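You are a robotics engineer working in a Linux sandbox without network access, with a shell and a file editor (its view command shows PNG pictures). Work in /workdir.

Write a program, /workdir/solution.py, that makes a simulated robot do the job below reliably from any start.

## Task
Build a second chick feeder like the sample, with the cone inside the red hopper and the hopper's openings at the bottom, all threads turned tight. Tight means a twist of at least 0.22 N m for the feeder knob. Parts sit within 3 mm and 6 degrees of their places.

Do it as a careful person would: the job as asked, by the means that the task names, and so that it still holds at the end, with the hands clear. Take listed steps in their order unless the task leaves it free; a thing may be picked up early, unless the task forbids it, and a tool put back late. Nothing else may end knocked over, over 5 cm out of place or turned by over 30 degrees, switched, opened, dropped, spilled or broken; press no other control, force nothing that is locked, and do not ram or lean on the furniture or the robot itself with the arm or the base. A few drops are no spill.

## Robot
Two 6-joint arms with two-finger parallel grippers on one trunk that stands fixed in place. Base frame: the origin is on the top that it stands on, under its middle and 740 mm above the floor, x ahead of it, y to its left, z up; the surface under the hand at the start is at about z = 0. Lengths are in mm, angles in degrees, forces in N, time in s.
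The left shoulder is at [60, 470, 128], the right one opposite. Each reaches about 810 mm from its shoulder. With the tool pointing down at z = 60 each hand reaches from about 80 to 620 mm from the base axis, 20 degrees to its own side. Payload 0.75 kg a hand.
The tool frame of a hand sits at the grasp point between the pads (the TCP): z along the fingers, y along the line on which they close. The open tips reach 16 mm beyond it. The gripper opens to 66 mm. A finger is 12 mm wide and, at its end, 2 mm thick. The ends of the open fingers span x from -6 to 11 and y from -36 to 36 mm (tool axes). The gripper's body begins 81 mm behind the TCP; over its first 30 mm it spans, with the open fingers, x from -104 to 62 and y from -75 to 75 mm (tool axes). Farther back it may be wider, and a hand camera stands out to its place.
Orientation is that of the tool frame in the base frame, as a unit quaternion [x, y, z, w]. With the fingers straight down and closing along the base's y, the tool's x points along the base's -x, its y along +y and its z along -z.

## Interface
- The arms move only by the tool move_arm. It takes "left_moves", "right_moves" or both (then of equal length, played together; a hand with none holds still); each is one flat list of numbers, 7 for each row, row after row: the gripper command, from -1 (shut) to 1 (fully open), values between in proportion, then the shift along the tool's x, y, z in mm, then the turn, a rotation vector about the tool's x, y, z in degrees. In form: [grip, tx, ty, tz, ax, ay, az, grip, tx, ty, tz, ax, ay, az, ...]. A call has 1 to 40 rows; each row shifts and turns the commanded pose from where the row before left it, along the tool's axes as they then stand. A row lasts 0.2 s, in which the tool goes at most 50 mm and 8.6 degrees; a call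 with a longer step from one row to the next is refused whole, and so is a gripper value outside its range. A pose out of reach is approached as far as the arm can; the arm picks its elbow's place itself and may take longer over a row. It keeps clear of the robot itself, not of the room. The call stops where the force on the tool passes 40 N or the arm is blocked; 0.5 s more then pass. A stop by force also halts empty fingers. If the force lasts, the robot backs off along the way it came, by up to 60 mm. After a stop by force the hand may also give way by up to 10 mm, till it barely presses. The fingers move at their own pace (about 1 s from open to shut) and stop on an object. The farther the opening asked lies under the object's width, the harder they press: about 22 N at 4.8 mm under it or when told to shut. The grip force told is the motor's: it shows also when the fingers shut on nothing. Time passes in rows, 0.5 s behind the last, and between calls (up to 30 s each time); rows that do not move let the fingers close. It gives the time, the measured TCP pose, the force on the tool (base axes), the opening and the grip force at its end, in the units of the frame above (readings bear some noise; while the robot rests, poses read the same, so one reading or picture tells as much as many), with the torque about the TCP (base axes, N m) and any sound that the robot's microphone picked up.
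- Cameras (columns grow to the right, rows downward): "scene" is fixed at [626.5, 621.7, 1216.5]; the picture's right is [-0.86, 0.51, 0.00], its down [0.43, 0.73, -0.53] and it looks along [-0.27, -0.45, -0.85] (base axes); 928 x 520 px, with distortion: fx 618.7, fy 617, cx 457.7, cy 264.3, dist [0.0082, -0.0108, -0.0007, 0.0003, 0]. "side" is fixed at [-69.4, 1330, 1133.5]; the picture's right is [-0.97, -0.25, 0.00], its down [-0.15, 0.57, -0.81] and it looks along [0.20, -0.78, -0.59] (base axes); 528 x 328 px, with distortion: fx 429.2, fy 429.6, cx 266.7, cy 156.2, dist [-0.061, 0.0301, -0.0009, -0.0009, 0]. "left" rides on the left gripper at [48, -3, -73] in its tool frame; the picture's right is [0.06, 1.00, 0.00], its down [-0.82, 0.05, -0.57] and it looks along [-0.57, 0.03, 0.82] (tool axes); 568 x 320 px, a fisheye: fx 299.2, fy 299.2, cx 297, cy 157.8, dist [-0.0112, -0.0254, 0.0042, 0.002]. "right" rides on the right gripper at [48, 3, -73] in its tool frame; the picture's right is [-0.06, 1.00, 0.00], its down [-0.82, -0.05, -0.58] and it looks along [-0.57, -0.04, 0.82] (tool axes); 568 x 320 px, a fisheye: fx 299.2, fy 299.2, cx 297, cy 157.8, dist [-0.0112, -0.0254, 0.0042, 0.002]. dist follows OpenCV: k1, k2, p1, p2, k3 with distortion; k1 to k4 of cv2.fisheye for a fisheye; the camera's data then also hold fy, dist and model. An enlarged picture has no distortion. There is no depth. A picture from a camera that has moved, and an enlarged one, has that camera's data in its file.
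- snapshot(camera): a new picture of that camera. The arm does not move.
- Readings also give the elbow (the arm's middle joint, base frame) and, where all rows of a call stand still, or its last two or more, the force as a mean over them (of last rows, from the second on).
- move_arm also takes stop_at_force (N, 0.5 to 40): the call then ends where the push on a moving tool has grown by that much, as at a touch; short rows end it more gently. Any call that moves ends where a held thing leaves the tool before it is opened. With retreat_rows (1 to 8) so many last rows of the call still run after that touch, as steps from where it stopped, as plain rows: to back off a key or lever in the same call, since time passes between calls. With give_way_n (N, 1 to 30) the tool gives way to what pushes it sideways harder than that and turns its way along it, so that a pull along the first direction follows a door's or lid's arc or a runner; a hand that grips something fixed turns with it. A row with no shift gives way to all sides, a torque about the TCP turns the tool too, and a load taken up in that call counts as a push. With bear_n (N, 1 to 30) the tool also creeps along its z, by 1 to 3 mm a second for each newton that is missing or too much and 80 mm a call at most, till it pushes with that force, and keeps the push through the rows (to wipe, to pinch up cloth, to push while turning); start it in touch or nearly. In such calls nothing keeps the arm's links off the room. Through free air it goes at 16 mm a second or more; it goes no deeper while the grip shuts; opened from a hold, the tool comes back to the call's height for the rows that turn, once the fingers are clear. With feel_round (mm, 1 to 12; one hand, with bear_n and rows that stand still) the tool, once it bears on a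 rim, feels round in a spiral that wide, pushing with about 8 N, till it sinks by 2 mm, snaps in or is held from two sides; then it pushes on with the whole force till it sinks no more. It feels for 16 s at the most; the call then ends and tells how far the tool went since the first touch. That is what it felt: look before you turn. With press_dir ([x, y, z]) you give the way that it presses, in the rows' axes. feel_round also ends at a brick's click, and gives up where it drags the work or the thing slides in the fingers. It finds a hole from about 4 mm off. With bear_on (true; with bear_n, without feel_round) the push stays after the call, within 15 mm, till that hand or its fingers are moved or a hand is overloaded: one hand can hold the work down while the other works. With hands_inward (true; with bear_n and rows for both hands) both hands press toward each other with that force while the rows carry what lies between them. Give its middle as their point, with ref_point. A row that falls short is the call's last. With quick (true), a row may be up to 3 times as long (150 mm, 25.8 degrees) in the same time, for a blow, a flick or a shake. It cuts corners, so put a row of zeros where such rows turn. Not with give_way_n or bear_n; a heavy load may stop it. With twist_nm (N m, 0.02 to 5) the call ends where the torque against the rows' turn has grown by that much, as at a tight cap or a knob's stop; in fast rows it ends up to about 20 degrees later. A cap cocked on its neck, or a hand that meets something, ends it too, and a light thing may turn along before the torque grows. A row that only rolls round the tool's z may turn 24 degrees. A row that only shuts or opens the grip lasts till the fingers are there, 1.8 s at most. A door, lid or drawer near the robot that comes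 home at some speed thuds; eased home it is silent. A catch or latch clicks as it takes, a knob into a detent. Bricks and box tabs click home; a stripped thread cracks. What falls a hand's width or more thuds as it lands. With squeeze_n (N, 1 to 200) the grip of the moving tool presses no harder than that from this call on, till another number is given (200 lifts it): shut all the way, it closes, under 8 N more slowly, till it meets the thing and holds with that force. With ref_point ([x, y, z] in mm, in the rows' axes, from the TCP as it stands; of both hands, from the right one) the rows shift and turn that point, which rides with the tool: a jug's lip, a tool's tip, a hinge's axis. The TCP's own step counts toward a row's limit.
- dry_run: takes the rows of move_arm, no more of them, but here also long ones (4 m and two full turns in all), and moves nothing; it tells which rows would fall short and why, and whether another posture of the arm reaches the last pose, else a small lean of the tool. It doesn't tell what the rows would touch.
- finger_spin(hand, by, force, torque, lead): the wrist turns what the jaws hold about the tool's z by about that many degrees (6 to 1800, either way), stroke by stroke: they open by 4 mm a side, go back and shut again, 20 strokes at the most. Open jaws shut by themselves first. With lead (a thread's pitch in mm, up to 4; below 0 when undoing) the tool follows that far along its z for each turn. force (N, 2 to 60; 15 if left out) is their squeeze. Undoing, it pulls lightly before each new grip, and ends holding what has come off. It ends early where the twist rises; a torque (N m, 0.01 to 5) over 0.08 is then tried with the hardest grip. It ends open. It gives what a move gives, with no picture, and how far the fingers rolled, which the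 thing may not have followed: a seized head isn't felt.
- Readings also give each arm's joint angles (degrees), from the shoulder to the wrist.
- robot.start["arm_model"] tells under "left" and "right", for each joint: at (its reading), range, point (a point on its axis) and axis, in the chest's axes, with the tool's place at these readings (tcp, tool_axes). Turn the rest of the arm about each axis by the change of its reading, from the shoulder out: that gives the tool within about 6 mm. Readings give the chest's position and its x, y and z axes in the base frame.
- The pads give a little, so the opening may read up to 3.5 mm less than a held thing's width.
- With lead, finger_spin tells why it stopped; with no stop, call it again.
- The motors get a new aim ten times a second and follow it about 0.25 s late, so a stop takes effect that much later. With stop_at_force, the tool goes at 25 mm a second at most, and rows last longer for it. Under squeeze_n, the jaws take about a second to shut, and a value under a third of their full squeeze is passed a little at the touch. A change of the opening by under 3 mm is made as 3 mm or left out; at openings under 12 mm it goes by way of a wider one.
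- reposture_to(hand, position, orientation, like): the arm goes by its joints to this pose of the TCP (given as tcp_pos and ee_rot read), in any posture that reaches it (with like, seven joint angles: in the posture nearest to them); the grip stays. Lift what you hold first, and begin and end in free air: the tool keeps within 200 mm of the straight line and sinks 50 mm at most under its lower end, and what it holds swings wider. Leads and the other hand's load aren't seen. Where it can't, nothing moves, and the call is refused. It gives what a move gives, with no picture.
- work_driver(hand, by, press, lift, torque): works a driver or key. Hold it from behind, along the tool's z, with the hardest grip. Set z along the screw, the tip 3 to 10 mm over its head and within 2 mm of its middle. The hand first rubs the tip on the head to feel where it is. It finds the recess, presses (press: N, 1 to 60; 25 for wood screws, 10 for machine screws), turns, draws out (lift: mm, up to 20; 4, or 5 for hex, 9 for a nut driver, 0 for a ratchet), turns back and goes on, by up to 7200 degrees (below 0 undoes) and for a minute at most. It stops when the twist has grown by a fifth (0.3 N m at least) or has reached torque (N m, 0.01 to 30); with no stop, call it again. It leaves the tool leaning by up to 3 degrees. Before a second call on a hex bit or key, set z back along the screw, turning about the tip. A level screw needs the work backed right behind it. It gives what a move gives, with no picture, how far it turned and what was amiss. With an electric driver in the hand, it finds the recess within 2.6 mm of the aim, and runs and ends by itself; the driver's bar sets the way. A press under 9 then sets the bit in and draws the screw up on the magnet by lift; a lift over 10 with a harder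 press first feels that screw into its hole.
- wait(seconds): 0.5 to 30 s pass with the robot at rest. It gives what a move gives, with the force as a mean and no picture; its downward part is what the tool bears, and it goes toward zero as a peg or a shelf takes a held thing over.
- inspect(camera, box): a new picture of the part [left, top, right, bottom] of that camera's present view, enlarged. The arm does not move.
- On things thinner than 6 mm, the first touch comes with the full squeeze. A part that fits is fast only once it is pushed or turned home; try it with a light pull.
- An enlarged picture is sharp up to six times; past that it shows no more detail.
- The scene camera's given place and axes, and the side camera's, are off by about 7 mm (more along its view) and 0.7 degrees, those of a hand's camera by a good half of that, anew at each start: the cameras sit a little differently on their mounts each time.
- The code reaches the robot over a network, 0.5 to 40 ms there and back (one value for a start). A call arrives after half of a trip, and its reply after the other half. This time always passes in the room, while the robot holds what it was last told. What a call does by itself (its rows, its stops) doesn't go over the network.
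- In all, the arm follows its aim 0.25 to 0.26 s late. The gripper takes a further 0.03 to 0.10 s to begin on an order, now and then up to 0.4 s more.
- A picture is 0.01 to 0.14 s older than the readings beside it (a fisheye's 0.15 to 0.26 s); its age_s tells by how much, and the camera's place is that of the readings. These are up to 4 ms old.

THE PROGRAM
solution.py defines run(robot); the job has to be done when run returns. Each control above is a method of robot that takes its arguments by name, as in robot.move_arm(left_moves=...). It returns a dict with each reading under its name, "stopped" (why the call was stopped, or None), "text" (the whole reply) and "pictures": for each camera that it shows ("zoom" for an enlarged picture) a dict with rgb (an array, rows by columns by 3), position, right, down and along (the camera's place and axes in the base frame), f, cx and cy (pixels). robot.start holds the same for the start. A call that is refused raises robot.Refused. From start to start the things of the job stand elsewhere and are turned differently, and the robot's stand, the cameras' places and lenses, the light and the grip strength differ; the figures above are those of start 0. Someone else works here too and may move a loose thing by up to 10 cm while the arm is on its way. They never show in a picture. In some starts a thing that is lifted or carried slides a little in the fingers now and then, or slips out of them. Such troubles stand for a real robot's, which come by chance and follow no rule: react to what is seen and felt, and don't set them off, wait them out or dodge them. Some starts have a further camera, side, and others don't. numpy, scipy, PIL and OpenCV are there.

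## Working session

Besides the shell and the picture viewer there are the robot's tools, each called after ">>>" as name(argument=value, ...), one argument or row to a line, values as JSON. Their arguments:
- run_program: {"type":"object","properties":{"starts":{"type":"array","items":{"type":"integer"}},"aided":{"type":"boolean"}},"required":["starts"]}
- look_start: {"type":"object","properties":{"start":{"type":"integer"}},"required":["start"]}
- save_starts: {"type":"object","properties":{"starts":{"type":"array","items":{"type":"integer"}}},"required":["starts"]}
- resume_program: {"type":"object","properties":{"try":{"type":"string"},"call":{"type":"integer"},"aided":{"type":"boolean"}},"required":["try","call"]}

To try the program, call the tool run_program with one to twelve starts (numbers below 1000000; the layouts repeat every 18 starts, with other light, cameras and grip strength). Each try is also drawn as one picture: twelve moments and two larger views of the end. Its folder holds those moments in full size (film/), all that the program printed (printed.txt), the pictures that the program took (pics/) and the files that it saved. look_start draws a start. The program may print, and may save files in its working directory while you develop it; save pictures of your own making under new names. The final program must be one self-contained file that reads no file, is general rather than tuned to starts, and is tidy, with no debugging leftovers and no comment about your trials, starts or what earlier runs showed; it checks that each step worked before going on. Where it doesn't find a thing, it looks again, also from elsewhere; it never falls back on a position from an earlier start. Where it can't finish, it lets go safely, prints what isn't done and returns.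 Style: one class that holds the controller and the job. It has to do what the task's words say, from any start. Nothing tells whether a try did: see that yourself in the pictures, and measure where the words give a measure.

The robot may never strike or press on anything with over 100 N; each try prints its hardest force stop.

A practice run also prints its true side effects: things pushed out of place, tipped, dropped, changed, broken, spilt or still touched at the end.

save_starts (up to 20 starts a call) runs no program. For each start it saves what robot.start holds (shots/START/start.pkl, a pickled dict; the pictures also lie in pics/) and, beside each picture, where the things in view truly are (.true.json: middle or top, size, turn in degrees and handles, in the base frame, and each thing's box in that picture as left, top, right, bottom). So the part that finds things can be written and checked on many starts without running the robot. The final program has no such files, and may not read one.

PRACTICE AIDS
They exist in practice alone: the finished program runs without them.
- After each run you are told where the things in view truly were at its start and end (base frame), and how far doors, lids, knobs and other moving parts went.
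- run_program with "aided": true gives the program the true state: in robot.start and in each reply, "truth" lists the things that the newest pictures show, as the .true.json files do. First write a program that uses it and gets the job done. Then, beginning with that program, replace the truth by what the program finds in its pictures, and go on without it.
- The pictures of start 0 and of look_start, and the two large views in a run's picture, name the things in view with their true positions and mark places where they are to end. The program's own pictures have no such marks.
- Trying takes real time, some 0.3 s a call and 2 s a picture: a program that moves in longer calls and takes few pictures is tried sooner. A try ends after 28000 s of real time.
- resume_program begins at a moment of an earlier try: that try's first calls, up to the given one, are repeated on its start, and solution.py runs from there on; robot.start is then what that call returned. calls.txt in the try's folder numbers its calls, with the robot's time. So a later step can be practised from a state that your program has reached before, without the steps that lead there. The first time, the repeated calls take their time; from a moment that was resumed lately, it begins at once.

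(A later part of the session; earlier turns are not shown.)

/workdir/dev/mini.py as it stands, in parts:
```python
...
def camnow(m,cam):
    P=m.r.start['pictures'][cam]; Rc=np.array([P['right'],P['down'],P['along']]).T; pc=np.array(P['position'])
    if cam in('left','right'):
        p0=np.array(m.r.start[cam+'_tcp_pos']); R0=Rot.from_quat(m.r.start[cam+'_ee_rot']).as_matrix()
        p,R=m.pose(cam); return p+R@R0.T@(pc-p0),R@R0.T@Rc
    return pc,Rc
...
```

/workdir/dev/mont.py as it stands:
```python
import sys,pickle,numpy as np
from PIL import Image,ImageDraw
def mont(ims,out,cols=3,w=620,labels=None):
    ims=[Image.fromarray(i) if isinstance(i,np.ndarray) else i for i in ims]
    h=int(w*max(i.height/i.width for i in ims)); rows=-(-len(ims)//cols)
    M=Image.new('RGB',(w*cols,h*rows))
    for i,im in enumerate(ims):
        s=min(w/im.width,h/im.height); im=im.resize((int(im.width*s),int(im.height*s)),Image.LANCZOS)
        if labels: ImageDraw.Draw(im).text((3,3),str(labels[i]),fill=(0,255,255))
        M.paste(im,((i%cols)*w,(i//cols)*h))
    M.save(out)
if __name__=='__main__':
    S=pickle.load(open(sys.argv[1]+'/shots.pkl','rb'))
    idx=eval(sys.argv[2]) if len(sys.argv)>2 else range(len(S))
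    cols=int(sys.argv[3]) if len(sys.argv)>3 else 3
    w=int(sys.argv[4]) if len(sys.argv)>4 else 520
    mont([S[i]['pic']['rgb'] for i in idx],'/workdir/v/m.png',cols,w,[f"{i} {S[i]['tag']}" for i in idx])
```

```bash
cd /workdir; R=$(ls -d runs/*/ | tail -1); cat ${R}log.txt | cut -c1-200; sed -i 's|h=int(w\*520/928)|h=int(w*max(i.height/i.width for i in ims))|' dev/mont.py; python3 dev/mont.py $R "range(14)" 4 480
```

```text
go left [300 350 260] err [-0.4  0.1  0. ] [-0.34 -0.23 -0.11] [26.4, -17.2, 0.0, 102.0, 0.2, 95.0, 26.3] [2.2, -0.4, 0.7]
go right [375.86 -75.04  49.24] err [ 0.34 -0.16  0.46] [ 0.3  -0.33  0.02] [46.1, 19.5, 0.0, 107.0, 34.3, 24.3, -51.9] [0.4, -0.1, 1.3]
go right [ 364.33 -234.92   37.74] err [ 3.57  0.82 27.26] [-0.01 -0.5  -0.38] [36.5, -2.4, 0.0, 138.9, 57.9, 2.2, -60.6] [0.9, -0.8, 0.5]
go right [ 427.27 -182.1    62.  ] err [-0.87  0.3  -0.4 ] [-0.19  0.18  0.24] [38.2, 26.5, 0.0, 84.7, 0.0, 69.0, -2.2] [1.6, 0.8, 2.2]
go right [ 177.24 -359.41  146.2 ] err [ 0.26 -0.19 -0.7 ] [-0.07 -0.15  0.13] [43.3, -37.0, 0.0, 138.2, -0.1, 78.8, 3.2] [-1.3, 0.2, 1.9]
go right [ 218.6  -324.7   172.02] err [ 0.6   0.5  -0.12] [ 0.12  0.01 -0.24] [41.8, -12.5, 0.0, 116.8, 0.8, 95.6, 1.9] [1.1, 0.9, 2.7]
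go right [ 300 -300  260] err [0.9 0.9 0. ] [-0.34 -0.23  0.  ] [35.6, -11.8, 0.0, 96.9, -0.3, 95.0, 35.6] [-1.6, -1.7, -2.1]
go left [149.23 300.06 115.63] err [ 0.77 -0.26 -0.03] [-0.06  0.08 -0.04] [63.7, -47.6, 0.0, 152.6, -2.0, 50.1, 4.7] [-0.5, 0.1, 1.8]
go left [235. 373. 224.] err [ 0.6  0.  -0.2] [ 0.32 -0.16  0.08] [29.2, -30.1, 0.0, 118.9, -0.4, 91.3, -60.7] [1.2, -0.6, 1.0]
go left [264.98 360.51 171.99] err [0.52 0.09 0.51] [-0.03 -0.11  0.21] [35.3, -35.9, 0.0, 134.7, -9.5, 63.2, 28.4] [0.5, 0.7, 1.3]
go left [302.03 217.4  102.16] err [ 0.47 -0.7  -0.36] [-0.05  0.03  0.08] [47.9, -2.2, 0.0, 118.2, -3.6, 54.6, 19.8] [-0.3, 0.7, 2.5]
go left [149.87 162.46 164.81] err [-0.07 -0.06  0.09] [-0.09 -0.19 -0.11] [75.2, -21.1, 0.0, 127.3, -3.0, 48.8, 6.5] [-0.1, 0.7, 0.9]
go left [300 110 280] err [ 0.7 -0.6 -2. ] [ 0.21  0.2  -0.16] [43.9, -4.6, 0.0, 94.6, 31.1, 63.9, -53.6] [-1.2, 2.7, -0.2]
go right [300 -90 250] err [ 2.  -0.6  0.4] [-0.11 -0.34 -0.34] [57.6, 19.4, 0.0, 59.3, -0.3, 101.3, 57.8] [-3.1, -3.4, -2.6]
go right [300 -90 250] err [0.3 0.2 0.9] [-0.16 -0.32  0.16] [57.9, 19.4, 0.0, 59.2, -0.4, 101.4, -32.3] [0.3, 0.3, 1.3]
go right [300 -90 250] err [-0.2  1.4 -1.6] [ 0.08 -0.08  0.11] [57.9, 19.4, 0.0, 59.6, -0.1, 100.9, 142.7] [1.4, 2.8, 0.5]
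```

View /workdir/v/m.png

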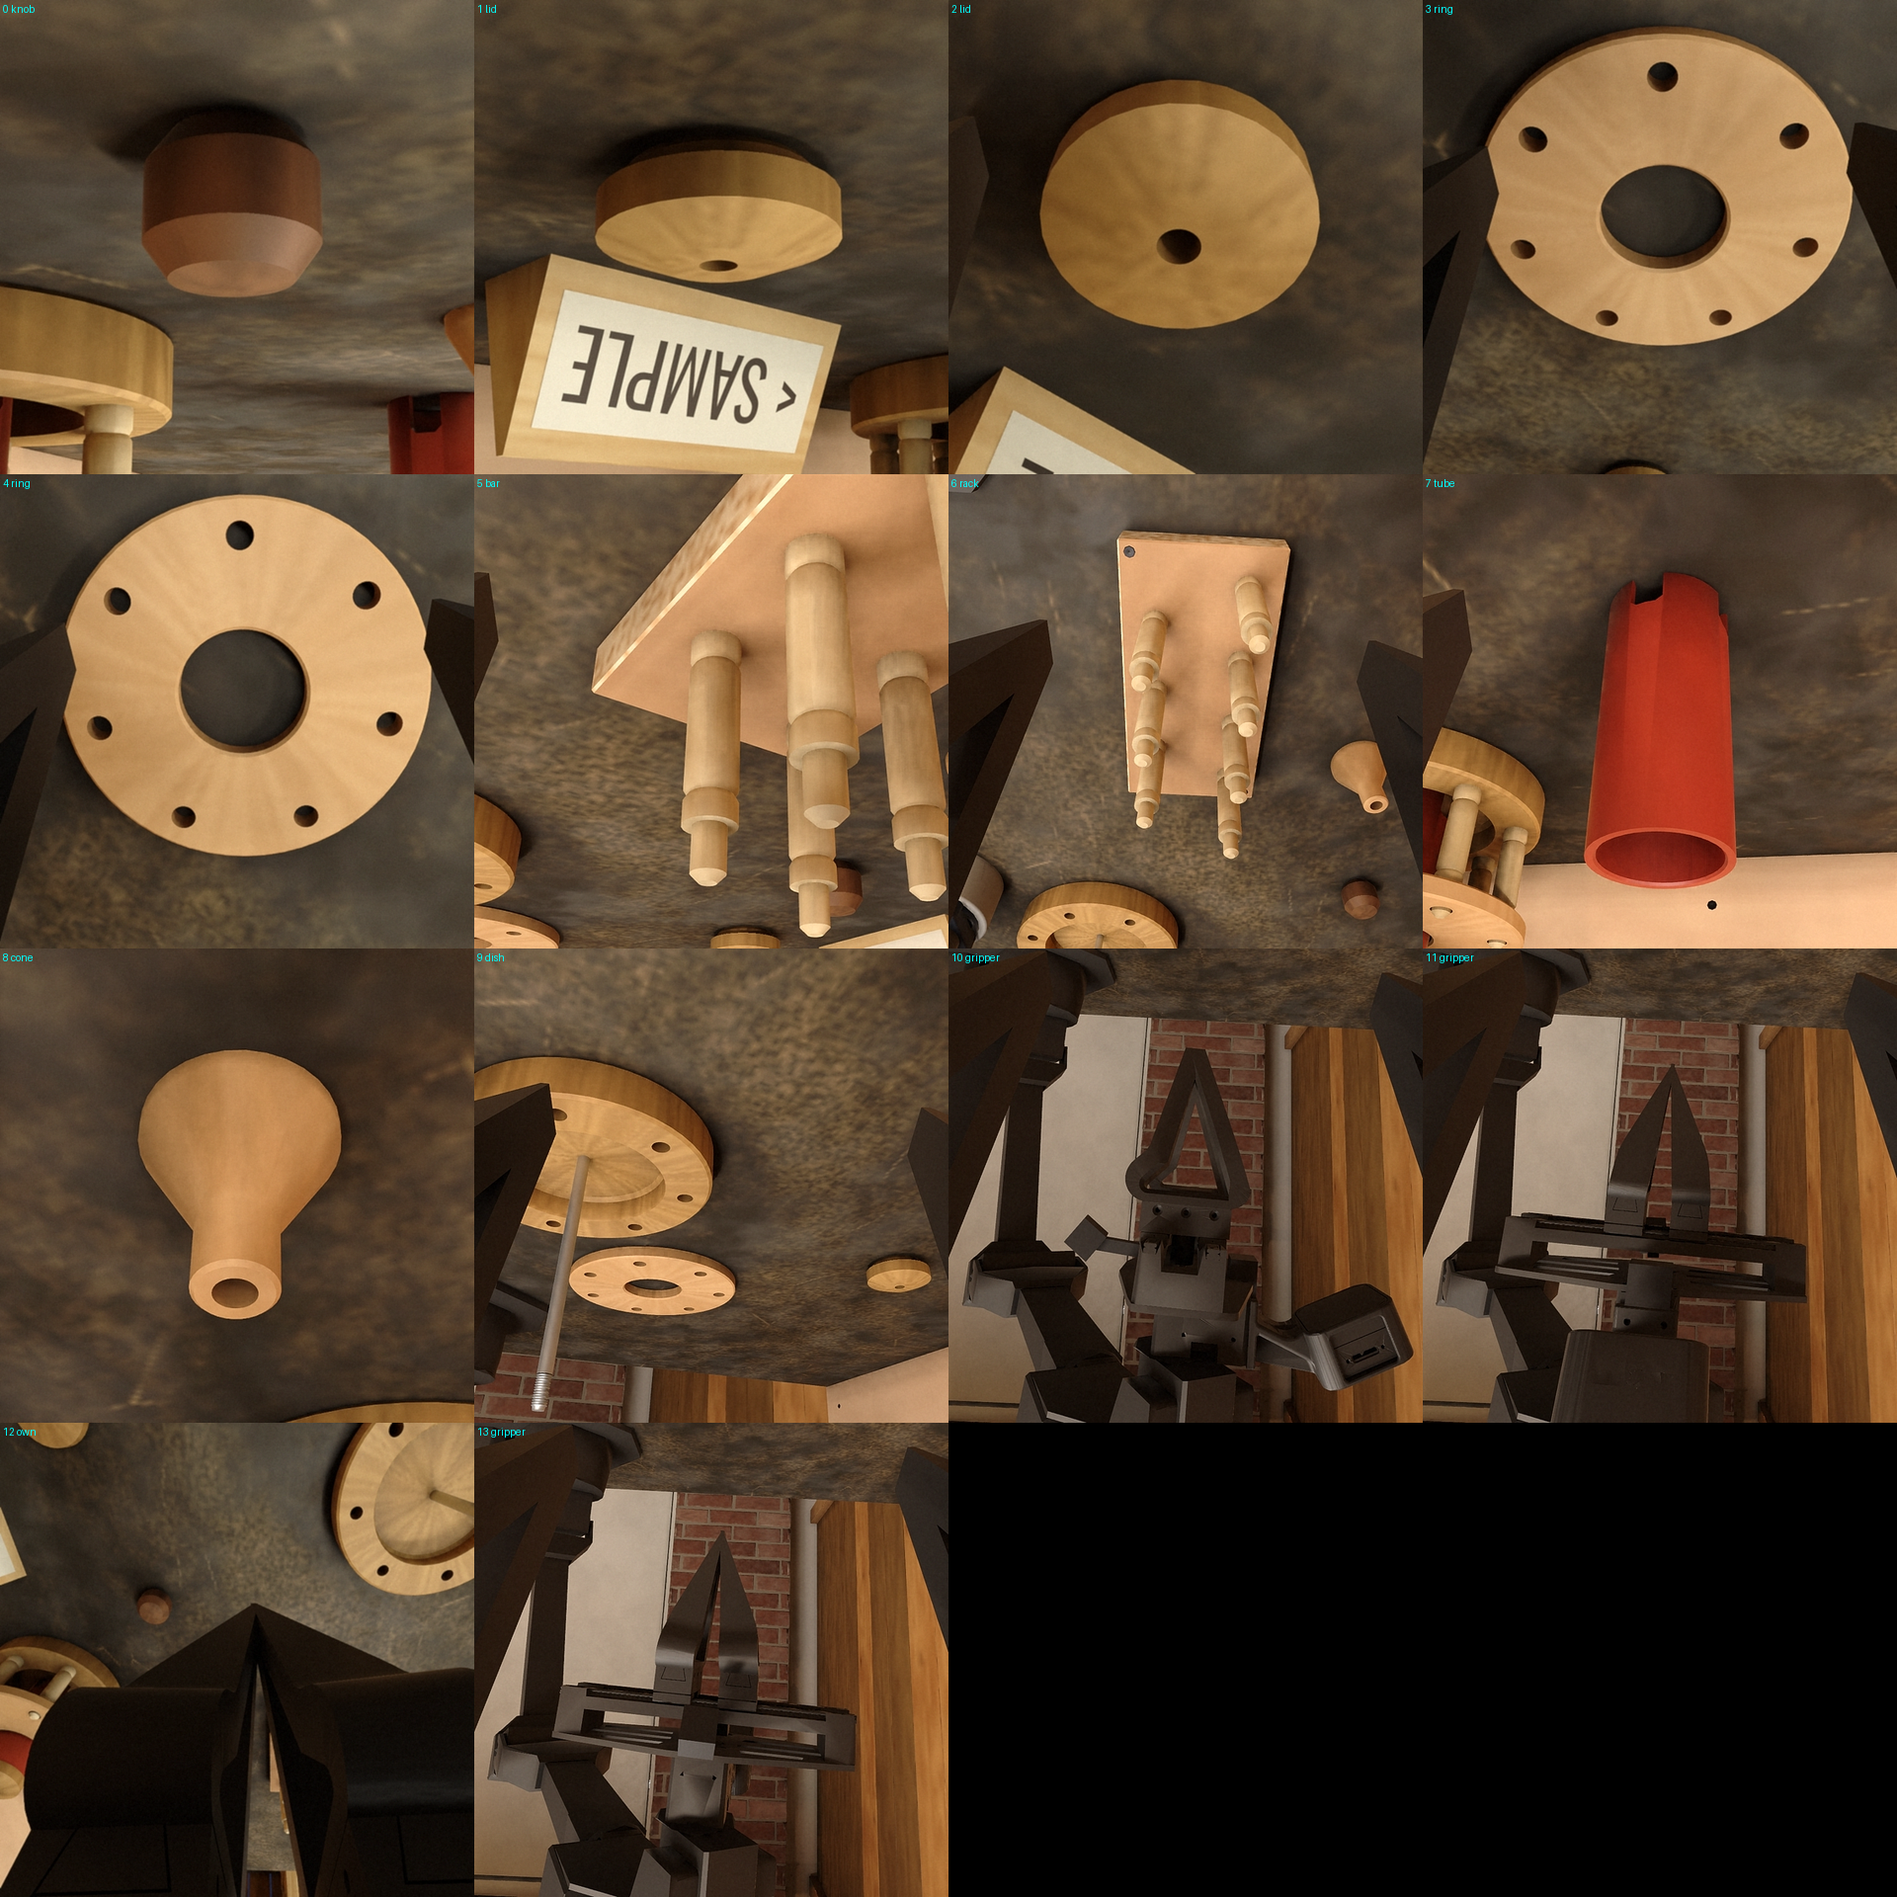

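```bash
cd /workdir; cat > dev/vis.py <<'E'
import numpy as np, cv2
from scipy.spatial.transform import Rotation as Rot
np.set_printoptions(suppress=True,precision=2,linewidth=200)

def view(p):
    img=cv2.GaussianBlur(np.sqrt(p['rgb'].astype(np.float32)/255+0.004),(0,0),0.8)
    R=Rot.from_matrix(np.array([p['right'],p['down'],p['along']]).T).as_matrix()
    return dict(img=img,rgb=p['rgb'],R=R,p=np.array(p['position'],float),f=p['f'],c=np.array([p['cx'],p['cy']]))
def project(v,P):
    d=(P-v['p'])@v['R']
    return v['c']+v['f']*d[...,:2]/np.maximum(d[...,2:],1)
def blocked(prof,P,c,margin=0.6):
    "does the ray from P to c cross the surface of revolution"
    d=c-P; L=np.linalg.norm(d,axis=1,keepdims=True); d=d/L
    a,b=prof[:-1],prof[1:]; dz=b[:,1]-a[:,1]; flat=np.abs(dz)<1e-6
    hit=np.zeros(len(P),bool)
    if flat.any():
        t=(a[flat,1]-P[:,2:])/np.where(np.abs(d[:,2:])<1e-9,1e-9,d[:,2:])
        r=np.hypot(P[:,:1]+t*d[:,:1],P[:,1:2]+t*d[:,1:2])
        hit|=((t>margin)&(t<L)&(r>np.minimum(a[flat,0],b[flat,0]))&(r<np.maximum(a[flat,0],b[flat,0]))).any(1)
    a,b,dz=a[~flat],b[~flat],dz[~flat]; k=(b[:,0]-a[:,0])/dz
    r0=a[:,0]+k*(P[:,2:]-a[:,1]); r1=k*d[:,2:]
    A=(d[:,:2]**2).sum(1,keepdims=True)-r1**2; B=(P[:,:2]*d[:,:2]).sum(1,keepdims=True)-r0*r1; C=(P[:,:2]**2).sum(1,keepdims=True)-r0**2
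    D=B*B-A*C; A=np.where(np.abs(A)<1e-9,1e-9,A); s=np.sqrt(np.maximum(D,0))
    for t in((-B-s)/A,(-B+s)/A):
        u=(P[:,2:]+t*d[:,2:]-a[:,1])/dz
        hit|=((D>1e-3)&(t>margin)&(t<L)&(u>=0)&(u<=1)).any(1)
    return hit
def outline(shape,c,step):
    "visible edge samples in the part's frame; profile runs from the bottom over the outside to the top"
    prof=np.array(shape['profile'],float); Ps,Ts,Id=[],[],[]
    circles=[(0,0,prof[i,1],prof[i,0]) for i in shape['rims']]+list(shape.get('holes',[]))
    for i,(x,y,z,r) in enumerate(circles):
        n=int(np.clip(2*np.pi*r/step,14,160)) if 'n' not in shape else shape['n']
        a=(np.arange(n)+0.37)*2*np.pi/n
        Ps.append(np.c_[x+r*np.cos(a),y+r*np.sin(a),np.full(n,z)]); Ts.append(np.c_[-np.sin(a),np.cos(a),0*a]); Id+= [i]*n
    rho,phi=np.hypot(*c[:2]),np.arctan2(c[1],c[0])
    for i,(a,b) in enumerate(zip(prof[:-1],prof[1:])):
        L=np.linalg.norm(b-a)
        if b[1]-a[1]<2.4: continue
        co=(a[0]+(b[0]-a[0])*(c[2]-a[1])/(b[1]-a[1]))/max(rho,1e-6)
        if abs(co)>0.98: continue
        n=int(np.clip(L/step,1,40)); u=(np.arange(n)+0.5)/n; r=a[0]+u*(b[0]-a[0]); z=a[1]+u*(b[1]-a[1])
        for s in(1,-1):
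            an=phi+s*np.arccos(co)
            Ps.append(np.c_[r*np.cos(an),r*np.sin(an),z]); Ts.append(np.tile([(b-a)[0]*np.cos(an)/L,(b-a)[0]*np.sin(an)/L,(b-a)[1]/L],(n,1))); Id+=[100+i]*n
    P,T,Id=np.vstack(Ps),np.vstack(Ts),np.array(Id)
    ok=~blocked(prof,P,c)
    return P[ok],T[ok],Id[ok]
def samples(v,shape,R,t,px=7):
    c=R.T@(v['p']-t); depth=max((t+R[:,2]*shape['mid']-v['p'])@v['R'][:,2],30)
    P,T,Id=outline(shape,c,px*depth/v['f'])
    W=P@R.T+t; uv=project(v,W); tg=project(v,W+0.05*T@R.T)-uv; tg/=np.linalg.norm(tg,axis=1,keepdims=True)+1e-9
    h,w=v['img'].shape[:2]
    ok=(uv>3).all(1)&(uv<[w-4,h-4]).all(1)
    if 'mask' in v: ok[ok]=~v['mask'][uv[ok,1].astype(int),uv[ok,0].astype(int)]
    return P[ok],uv[ok],tg[ok],Id[ok]
def edges(v,uv,tg,reach):
    n=np.c_[-tg[:,1],tg[:,0]]; s=np.arange(-reach-2,reach+3,dtype=np.float32); prof=0
    for k in(-2,0,2):
        q=(uv+k*tg)[:,None]+s[None,:,None]*n[:,None]
        prof=prof+cv2.remap(v['img'],q[...,0].astype(np.float32),q[...,1].astype(np.float32),cv2.INTER_LINEAR,borderMode=cv2.BORDER_REPLICATE)/3
    g=np.linalg.norm(prof[:,2:]-prof[:,:-2],axis=2)/2
    a,b,c=g[:,:-2],g[:,1:-1],g[:,2:]
    off=s[2:-2]+np.clip(0.5*(a-c)/np.minimum(a-2*b+c,-1e-9),-0.5,0.5)
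    return n,off,np.where((b>=a)&(b>c),b,0)
def fit(v,shape,R,t,sig=(30,30,30,6,6,6),reaches=(12,8,5,3,3),floor=0.008):
    R0,t0=R,t; mid=np.array([0,0,shape['mid']]); sig=np.r_[sig[:3],np.radians(sig[3:])]
    for reach in reaches:
        P,uv,tg,Id=samples(v,shape,R,t)
        if len(P)<12: return R,t,0,None
        n,off,mag=edges(v,uv,tg,reach); strength=np.clip((mag-floor)/(3*floor),0,1)
        for sc in(reach/2,reach/3,max(reach/5,0.7)):
            W=P@R.T+t; d=(W-v['p'])@v['R']; cur=((v['c']+v['f']*d[:,:2]/d[:,2:]-uv)*n).sum(1)
            r=off-cur[:,None]; w=strength/(1+(r/sc)**2)**2; j=w.argmax(1); i=np.arange(len(P)); r,w=r[i,j],w[i,j]
            G=np.c_[n,-(n*d[:,:2]).sum(1)/d[:,2]]*(v['f']/d[:,2:])@v['R'].T
            m=R@mid+t; J=np.c_[G,np.cross(W-m,G)]
            e=np.r_[R0@mid+t0-m,Rot.from_matrix(R0@R.T).as_rotvec()]
            k=0.25/sc**2
            H=k*(J*w[:,None]).T@J+np.diag(1/sig**2); x=np.linalg.solve(H,k*J.T@(w*r)+e/sig**2)
            R=Rot.from_rotvec(x[3:]).as_matrix()@R; t=m+x[:3]-R@mid
    good=(np.abs(r)<1.3)*np.minimum(strength[i,j]*3,1)
    return R,t,good.mean(),dict(uv=uv,q=uv+n*off[i,j][:,None],n=n,w=w,good=good,P=P,Id=Id,H=H,r=r)
def shift_search(v,shape,R,t,rng,top=3):
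    P,uv,tg,Id=samples(v,shape,R,t,px=10)
    k=max(1,int(rng/25)); img=cv2.resize(v['img'],None,fx=1/k,fy=1/k,interpolation=cv2.INTER_AREA)
    gx=cv2.Sobel(img,cv2.CV_32F,1,0)/8; gy=cv2.Sobel(img,cv2.CV_32F,0,1)/8; m=int(rng/k)
    gx=np.pad(gx,((m+1,m+1),(m+1,m+1),(0,0))); gy=np.pad(gy,((m+1,m+1),(m+1,m+1),(0,0))); S=np.zeros((2*m+1,2*m+1))
    for (x,y),g in zip(np.round((uv+0.5)/k-0.5).astype(int),tg):
        a,b=gx[y+1:y+2*m+2,x+1:x+2*m+2],gy[y+1:y+2*m+2,x+1:x+2*m+2]
        S+=np.clip(np.linalg.norm(b*g[0]-a*g[1],axis=2)-np.linalg.norm(a*g[0]+b*g[1],axis=2),-0.02,0.04)
    S/=len(uv); pk=(S==cv2.dilate(S,np.ones((5,5)))); ys,xs=np.nonzero(pk); o=np.argsort(-S[ys,xs])[:top]
    m0=R@[0,0,shape['mid']]+t; z=(m0-v['p'])@v['R'][:,2]
    return [(S[ys[i],xs[i]],t+v['R'][:,:2]@np.array([xs[i]-m,ys[i]-m])*k*z/v['f']) for i in o]
def draw(v,items,scale=1):
    im=cv2.resize(v['rgb'],None,fx=scale,fy=scale,interpolation=cv2.INTER_CUBIC).copy()
    for info in items:
        if info is None: continue
        for p,g in zip(info['uv'],info['good']):
            cv2.circle(im,(int((p[0]+0.5)*scale*16-8),int((p[1]+0.5)*scale*16-8)),14,(0,255,0) if g>0.5 else (0,120,255),-1,cv2.LINE_AA,4)
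    return im
E
python3 - <<'E'
import pickle,numpy as np,sys
sys.path.insert(0,'dev')
from mont import mont
S=pickle.load(open('runs/006_start4/shots.pkl','rb'))
mont([S[5]['pic']['rgb'][40:500,220:520][::-1,::-1].copy(),S[10]['pic']['rgb'][100:560,130:560][::-1,::-1].copy()],'v/m.png',2,640)
E
```

```text
(no output)
```

View /workdir/v/m.png

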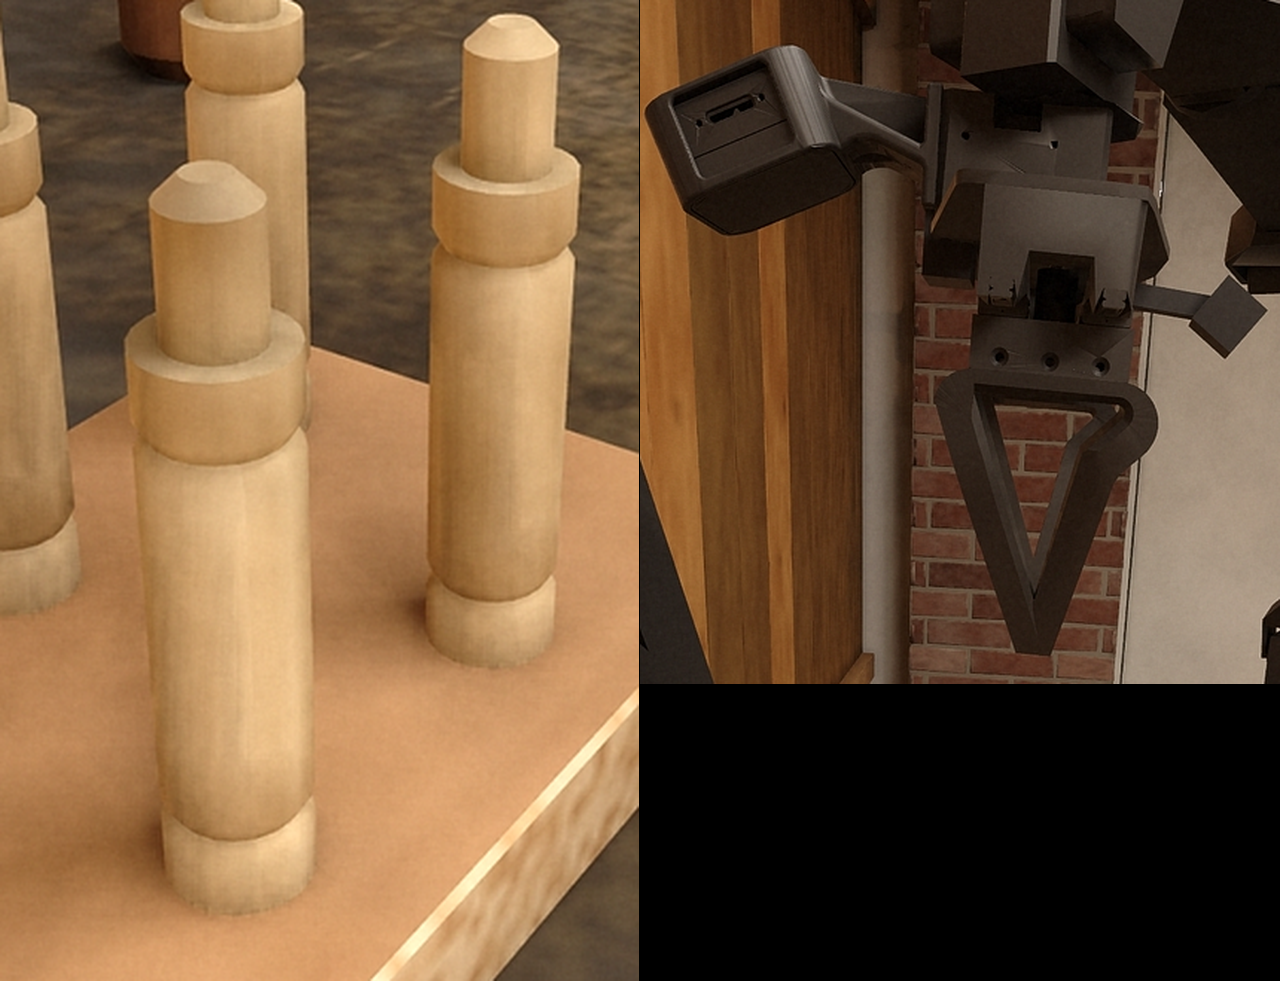

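```bash
cd /workdir; cat > dev/dims.py <<'E'
import sys,pickle; sys.path.insert(0,'/workdir/dev')
from vis import *; from mont import mont
def ringholes(R,z,r): return [(R*np.cos(k*2*np.pi/7),R*np.sin(k*2*np.pi/7),z,r) for k in range(7)]
def dish(p): return dict(profile=[(0,0),(85-p['c0'],0),(85,p['c0']),(85,p['h']-p['c']),(85-p['c'],p['h']),(p['ri'],p['h']),(p['rf'],p['fl']),(p['rr'],p['fl']),(p['rr'],p['top']-p['ct']),(p['rr']-p['ct'],p['top']),(0,p['top'])],rims=[2,3,4,5,6,9],holes=ringholes(p['R'],p['h'],p['rh']),mid=28)
def ring(p): return dict(profile=[(p['ri'],0),(85-p['c'],0),(85,p['c']),(85,p['h']-p['c']),(85-p['c'],p['h']),(p['ri']+p['ci'],p['h']),(p['ri'],p['h']-p['ci']),(p['ri'],0)],rims=[0,2,3,4,5,6],holes=ringholes(p['R'],p['h'],p['rh']),mid=12)
def lid(p): return dict(profile=[(p['rh'],0),(p['rs'],0),(p['rs'],p['z1']),(29,p['z1']),(29,p['z2']),(p['rt'],23),(p['rh'],23),(p['rh'],0)],rims=[3,4,6],mid=15)
def knob(p): return dict(profile=[(0,0),(p['r0'],0),(p['r0'],p['z0']),(17,p['z1']),(17,p['z2']),(p['rt'],p['h']),(0,p['h'])],rims=[3,4,5],mid=16)
def cone(p): return dict(profile=[(p['rh'],0),(23,0),(23,p['z0']),(p['rn'],p['z1']),(p['rn'],48-p['c']),(p['rn']-p['c'],48),(p['rh'],48),(p['rh'],0)],rims=[1,4,5,6],mid=24)
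def tube(p): return dict(profile=[(p['ri'],0),(28,0),(28,p['h']-p['c']),(28-p['c'],p['h']),(p['ri'],p['h']),(p['ri'],0)],rims=[1,2,3,4],mid=62)
def bar(p):
    half=[(p['r0'],0),(p['rt'],p['c']),(p['rt'],p['t']),(8,p['t']),(8,p['g']),(p['rg'],p['g']+p['gw']),(8,p['g']+2*p['gw'])]
    return dict(profile=[(0,0)]+half+[(r,94-z) for r,z in half[::-1]]+[(0,94)],rims=[4,5,10,11,12,13,14],mid=47)
def refine(fn,p,obs,free,sig=(30,30,30,6,6,6),rng=60,it=6):
    st=[]
    for v,R,t in obs:
        best=max((fit(v,fn(p),R,tt,sig) for s,tt in shift_search(v,fn(p),R,t,rng,4)),key=lambda x:x[2]); st.append([v,best[0],best[1],None])
    for k in range(it):
        rows=[];rhs=[]
        for i,s in enumerate(st):
            v=s[0]; R,t,sc,info=fit(v,fn(p),s[1],s[2],sig,reaches=(8,6) if k<it-2 else (4,3)); s[1:]=[R,t,info]; 
            P,uv,tg,Id=samples(v,fn(p),R,t); n,off,mag=edges(v,uv,tg,8 if k<it-2 else 3); stg=np.clip((mag-.008)/.024,0,1)
            w=stg/(1+(off/(3 if k<it-2 else 1))**2)**2; j=w.argmax(1); ii=np.arange(len(P)); r,w=off[ii,j],w[ii,j]
            W=P@R.T+t; d=(W-v['p'])@v['R']; G=np.c_[n,-(n*d[:,:2]).sum(1)/d[:,2]]*(v['f']/d[:,2:])@v['R'].T
            J=np.zeros((len(P),len(free)+6*len(st))); J[:,len(free)+6*i:len(free)+6*i+6]=np.c_[G,np.cross(W-t,G)]
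            for a,key in enumerate(free):
                P2=samples(v,fn({**p,key:p[key]+1e-6}),R,t)[0]
                if len(P2)==len(P): J[:,a]=(((P2-P)/1e-6)@R.T*G).sum(1)
            rows.append(J*np.sqrt(w)[:,None]); rhs.append(r*np.sqrt(w))
        J=np.vstack(rows); r=np.concatenate(rhs); H=J.T@J+np.diag([1.0]*len(free)+([.01]*3+[300]*3)*len(st)); x=np.linalg.solve(H,J.T@r)
        for a,key in enumerate(free): p[key]+=x[a]
        for i,s in enumerate(st):
            y=x[len(free)+6*i:][:6]; s[1]=Rot.from_rotvec(y[3:]).as_matrix()@s[1]; s[2]=s[2]+y[:3]
    sd=np.sqrt(np.diag(np.linalg.inv(H)))
    print(fn.__name__,{k:f'{p[k]:.2f}±{sd[a]:.2f}' for a,k in enumerate(free)})
    ims=[]
    for s,o in zip(st,obs):
        R,t,sc,info=fit(s[0],fn(p),s[1],s[2],sig,reaches=(3,3)); print('  ',round(sc,2),'dt',t-o[2],'rot',Rot.from_matrix(R@o[1].T).as_rotvec(degrees=True)); ims.append(draw(s[0],[info]))
    return ims
Rz=lambda a:Rot.from_euler('z',a,degrees=True).as_matrix()
if __name__=='__main__':
    A=pickle.load(open('runs/005_start4/shots.pkl','rb')); B=pickle.load(open('runs/006_start4/shots.pkl','rb')); Z=pickle.load(open('runs/003_start10/zooms.pkl','rb'))
    V=lambda S,i:view(S[i]['pic']); a=np.array; I=np.eye(3)
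    ims=[]
    p=dict(c0=1.5,c=1.5,h=28,ri=55,rf=55,fl=12,rr=4,top=165,ct=1,R=70,rh=5.5)
    ims+=refine(dish,p,[(view(Z['feeder dish0']),Rz(8),a([279,-79,0.]))]+[(V(A,i),Rz(-45),a([213,-11,0.])) for i in range(1,11)],['c','h','ri','rf','fl','rr','top','R','rh'])[:3]
    p=dict(c=1.5,h=12,ri=29.5,ci=1.5,R=70,rh=6)
    ims+=refine(ring,p,[(view(Z['guard ring7']),Rz(-141),a([240,-311,0.]))]+[(V(B,i),Rz(-90),a([254,-295,0.])) for i in (3,4)],['c','h','ri','ci','R','rh'])
    mont(ims,'v/m.png',3,600)
E
python3 dev/dims.py
```

```text
dish {'c': '0.33±0.04', 'h': '27.72±0.13', 'ri': '55.02±0.03', 'rf': '54.07±0.06', 'fl': '13.31±0.20', 'rr': '3.97±0.02', 'top': '164.72±0.22', 'R': '69.38±0.04', 'rh': '5.11±0.02'}
   0.78 dt [ -3.09 -13.74  -7.9 ] rot [ 0.26 -0.28 -0.07]
   0.95 dt [ 2.91 -2.85  0.39] rot [-0.44  0.2   0.38]
   0.97 dt [ 2.84 -3.26  0.35] rot [-0.48 -0.01  0.33]
   0.97 dt [ 3.85 -3.04  0.72] rot [-0.25 -0.05  0.39]
   0.95 dt [ 2.55 -6.37 -2.01] rot [-0.16 -0.04  0.28]
   0.95 dt [-1.4  -9.43  1.19] rot [-0.96 -0.14  0.34]
   0.96 dt [ 0.46 -1.18  1.05] rot [-0.58  0.39  0.39]
   0.97 dt [-3.82 -1.81  0.81] rot [-0.91  0.45  0.41]
   0.94 dt [ 2.86 -8.14  3.7 ] rot [-0.57 -0.09  0.32]
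   0.88 dt [ 2.22 -7.48  4.56] rot [-0.5   0.17  0.37]
   0.9 dt [ 3.75 -7.83 -0.1 ] rot [-0.46 -0.55  0.3 ]
ring {'c': '1.13±0.05', 'h': '10.96±0.10', 'ri': '29.39±0.03', 'ci': '1.50±0.04', 'R': '69.02±0.04', 'rh': '5.80±0.03'}
   0.66 dt [-3.05 -9.09 -3.62] rot [-0.18 -0.24 -0.48]
   0.79 dt [-6.39 -3.01 -6.91] rot [-0.76  2.69 -0.57]
   0.85 dt [-8.38 -2.96 -2.53] rot [-0.54  2.62 -0.52]
```

View /workdir/v/m.png

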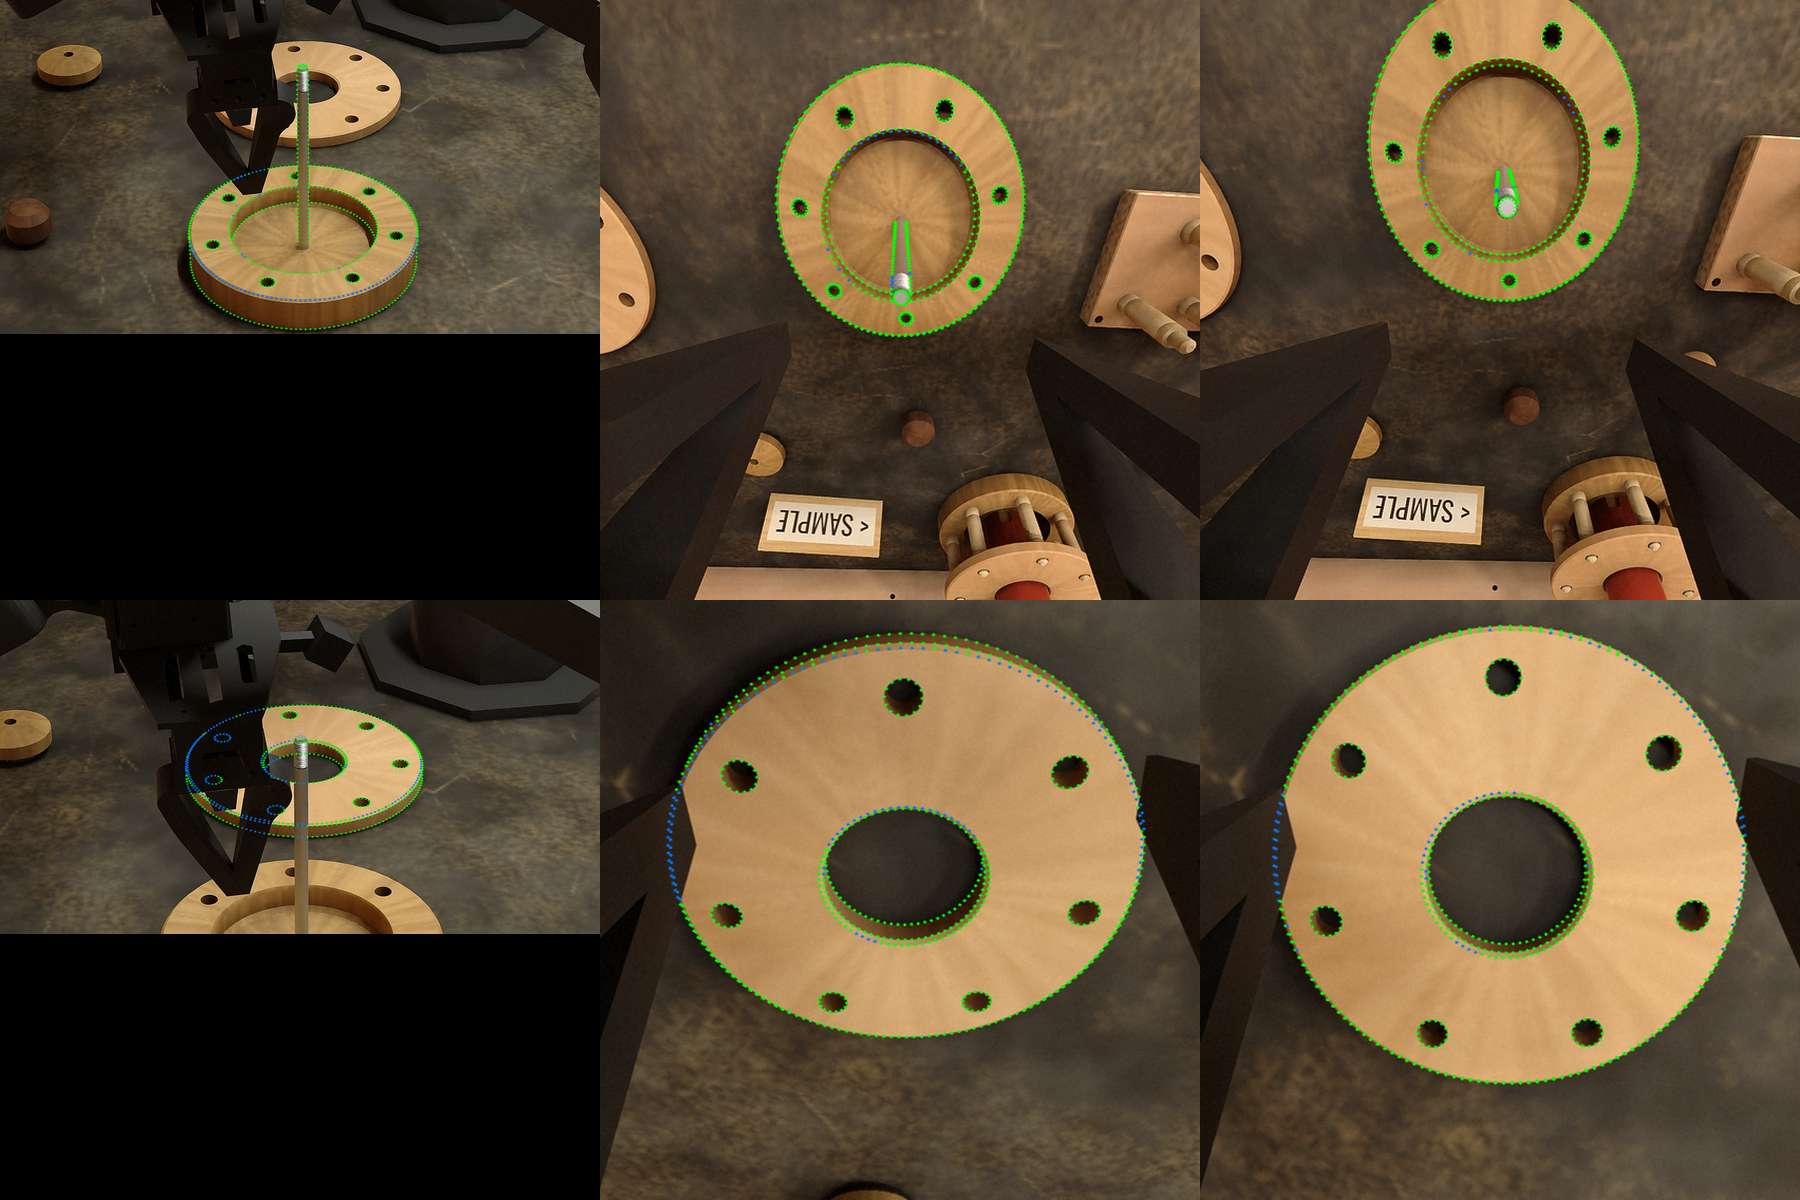

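```bash
cd /workdir; python3 - <<'E'
s=open('dev/vis.py').read()
s=s.replace("np.sqrt(p['rgb'].astype(np.float32)/255+0.004)","p['rgb'].astype(np.float32)/255")
s=s.replace("return n,off,np.where((b>=a)&(b>c),b,0)","return n,off,np.where((b>=a)&(b>c),b/(2*np.sqrt(prof[:,2:-2].mean(2)+0.01)),0)")
s=s.replace("img=cv2.resize(v['img'],None","img=cv2.resize(np.sqrt(v['img']+0.004),None")
open('dev/vis.py','w').write(s)
E
cat > dev/d2.py <<'E'
from dims import *
A=pickle.load(open('runs/005_start4/shots.pkl','rb')); B=pickle.load(open('runs/006_start4/shots.pkl','rb')); Z=pickle.load(open('runs/003_start10/zooms.pkl','rb'))
V=lambda S,i:view(S[i]['pic']); a=np.array; I=np.eye(3)
ims=[]
p=dict(c0=1.5,c=1.5,h=28,ri=55,rf=54,fl=13,rr=4,top=165,ct=1,R=69,rh=5.5)
refine(dish,p,[(view(Z['feeder dish0']),Rz(8),a([279,-79,0.])),(V(B,9),Rz(-45),a([145,-79,0.]))],['c','h','ri','rf','fl','rr','top','R','rh'])
p=dict(c=1.5,h=12,ri=29.5,ci=1.5,R=69,rh=6)
refine(ring,p,[(view(Z['guard ring7']),Rz(-141),a([240,-311,0.]))]+[(V(B,i),Rz(-90),a([254,-295,0.])) for i in (3,4)],['c','h','ri','ci','R','rh'])
sig=(15,15,15,3,3,.01)
p=dict(rh=4.8,rs=23,z1=8,z2=18,rt=8)
ims+=refine(lid,p,[(view(Z['hopper lid7']),I,a([447,-383,0.]))]+[(V(B,i),I,a([456,-158,0.])) for i in (1,2)],['rh','z1','z2'],sig,150)
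p=dict(r0=12,z0=4,z1=8,z2=25,rt=12,h=31)
ims+=refine(knob,p,[(view(Z['feeder knob7']),I,a([481,-138,0.])),(V(B,0),I,a([409,16,0.]))],['z1','z2','rt','r0'],sig,200)
p=dict(rh=4.8,z0=2,rn=9,z1=32,c=1)
ims+=refine(cone,p,[(V(B,8),I,a([372,177,0.])),(V(A,12),I,a([372,177,0.]))],['rh','z0','rn','z1','c'],sig,100)
p=dict(ri=24,h=125,c=1)
ims+=refine(tube,p,[(view(Z['hopper tube7']),I,a([441,199,0.])),(V(B,7),I,a([421,333,0.]))],['ri','c'],sig,100)
p=dict(r0=2.7,rt=5.2,c=2.5,t=15,g=23,gw=1,rg=7)
ims+=refine(bar,p,[(V(B,5),I,a([207,200,4.])),(V(B,5),I,a([207,250,4.]))]+[(view(Z['guard bar2']),I,a([313,y,4.])) for y in(275,225)],['r0','rt','c','t','g','gw'],sig,50)[::2]
mont([i[:,180:748] if i.shape[1]>600 else i for i in ims],'v/m.png',4,460)
E
PYTHONPATH=dev python3 dev/d2.py
```

```text
Traceback (most recent call last):
  File "/workdir/dev/d2.py", line 1, in <module>
    from dims import *
  File "/workdir/dev/dims.py", line 2, in <module>
    from vis import *; from mont import mont
    ^^^^^^^^^^^^^^^^^
  File "/workdir/dev/vis.py", line 1, in <module>
    import numpy as np, cv2
ModuleNotFoundError: No module named 'cv2'
```

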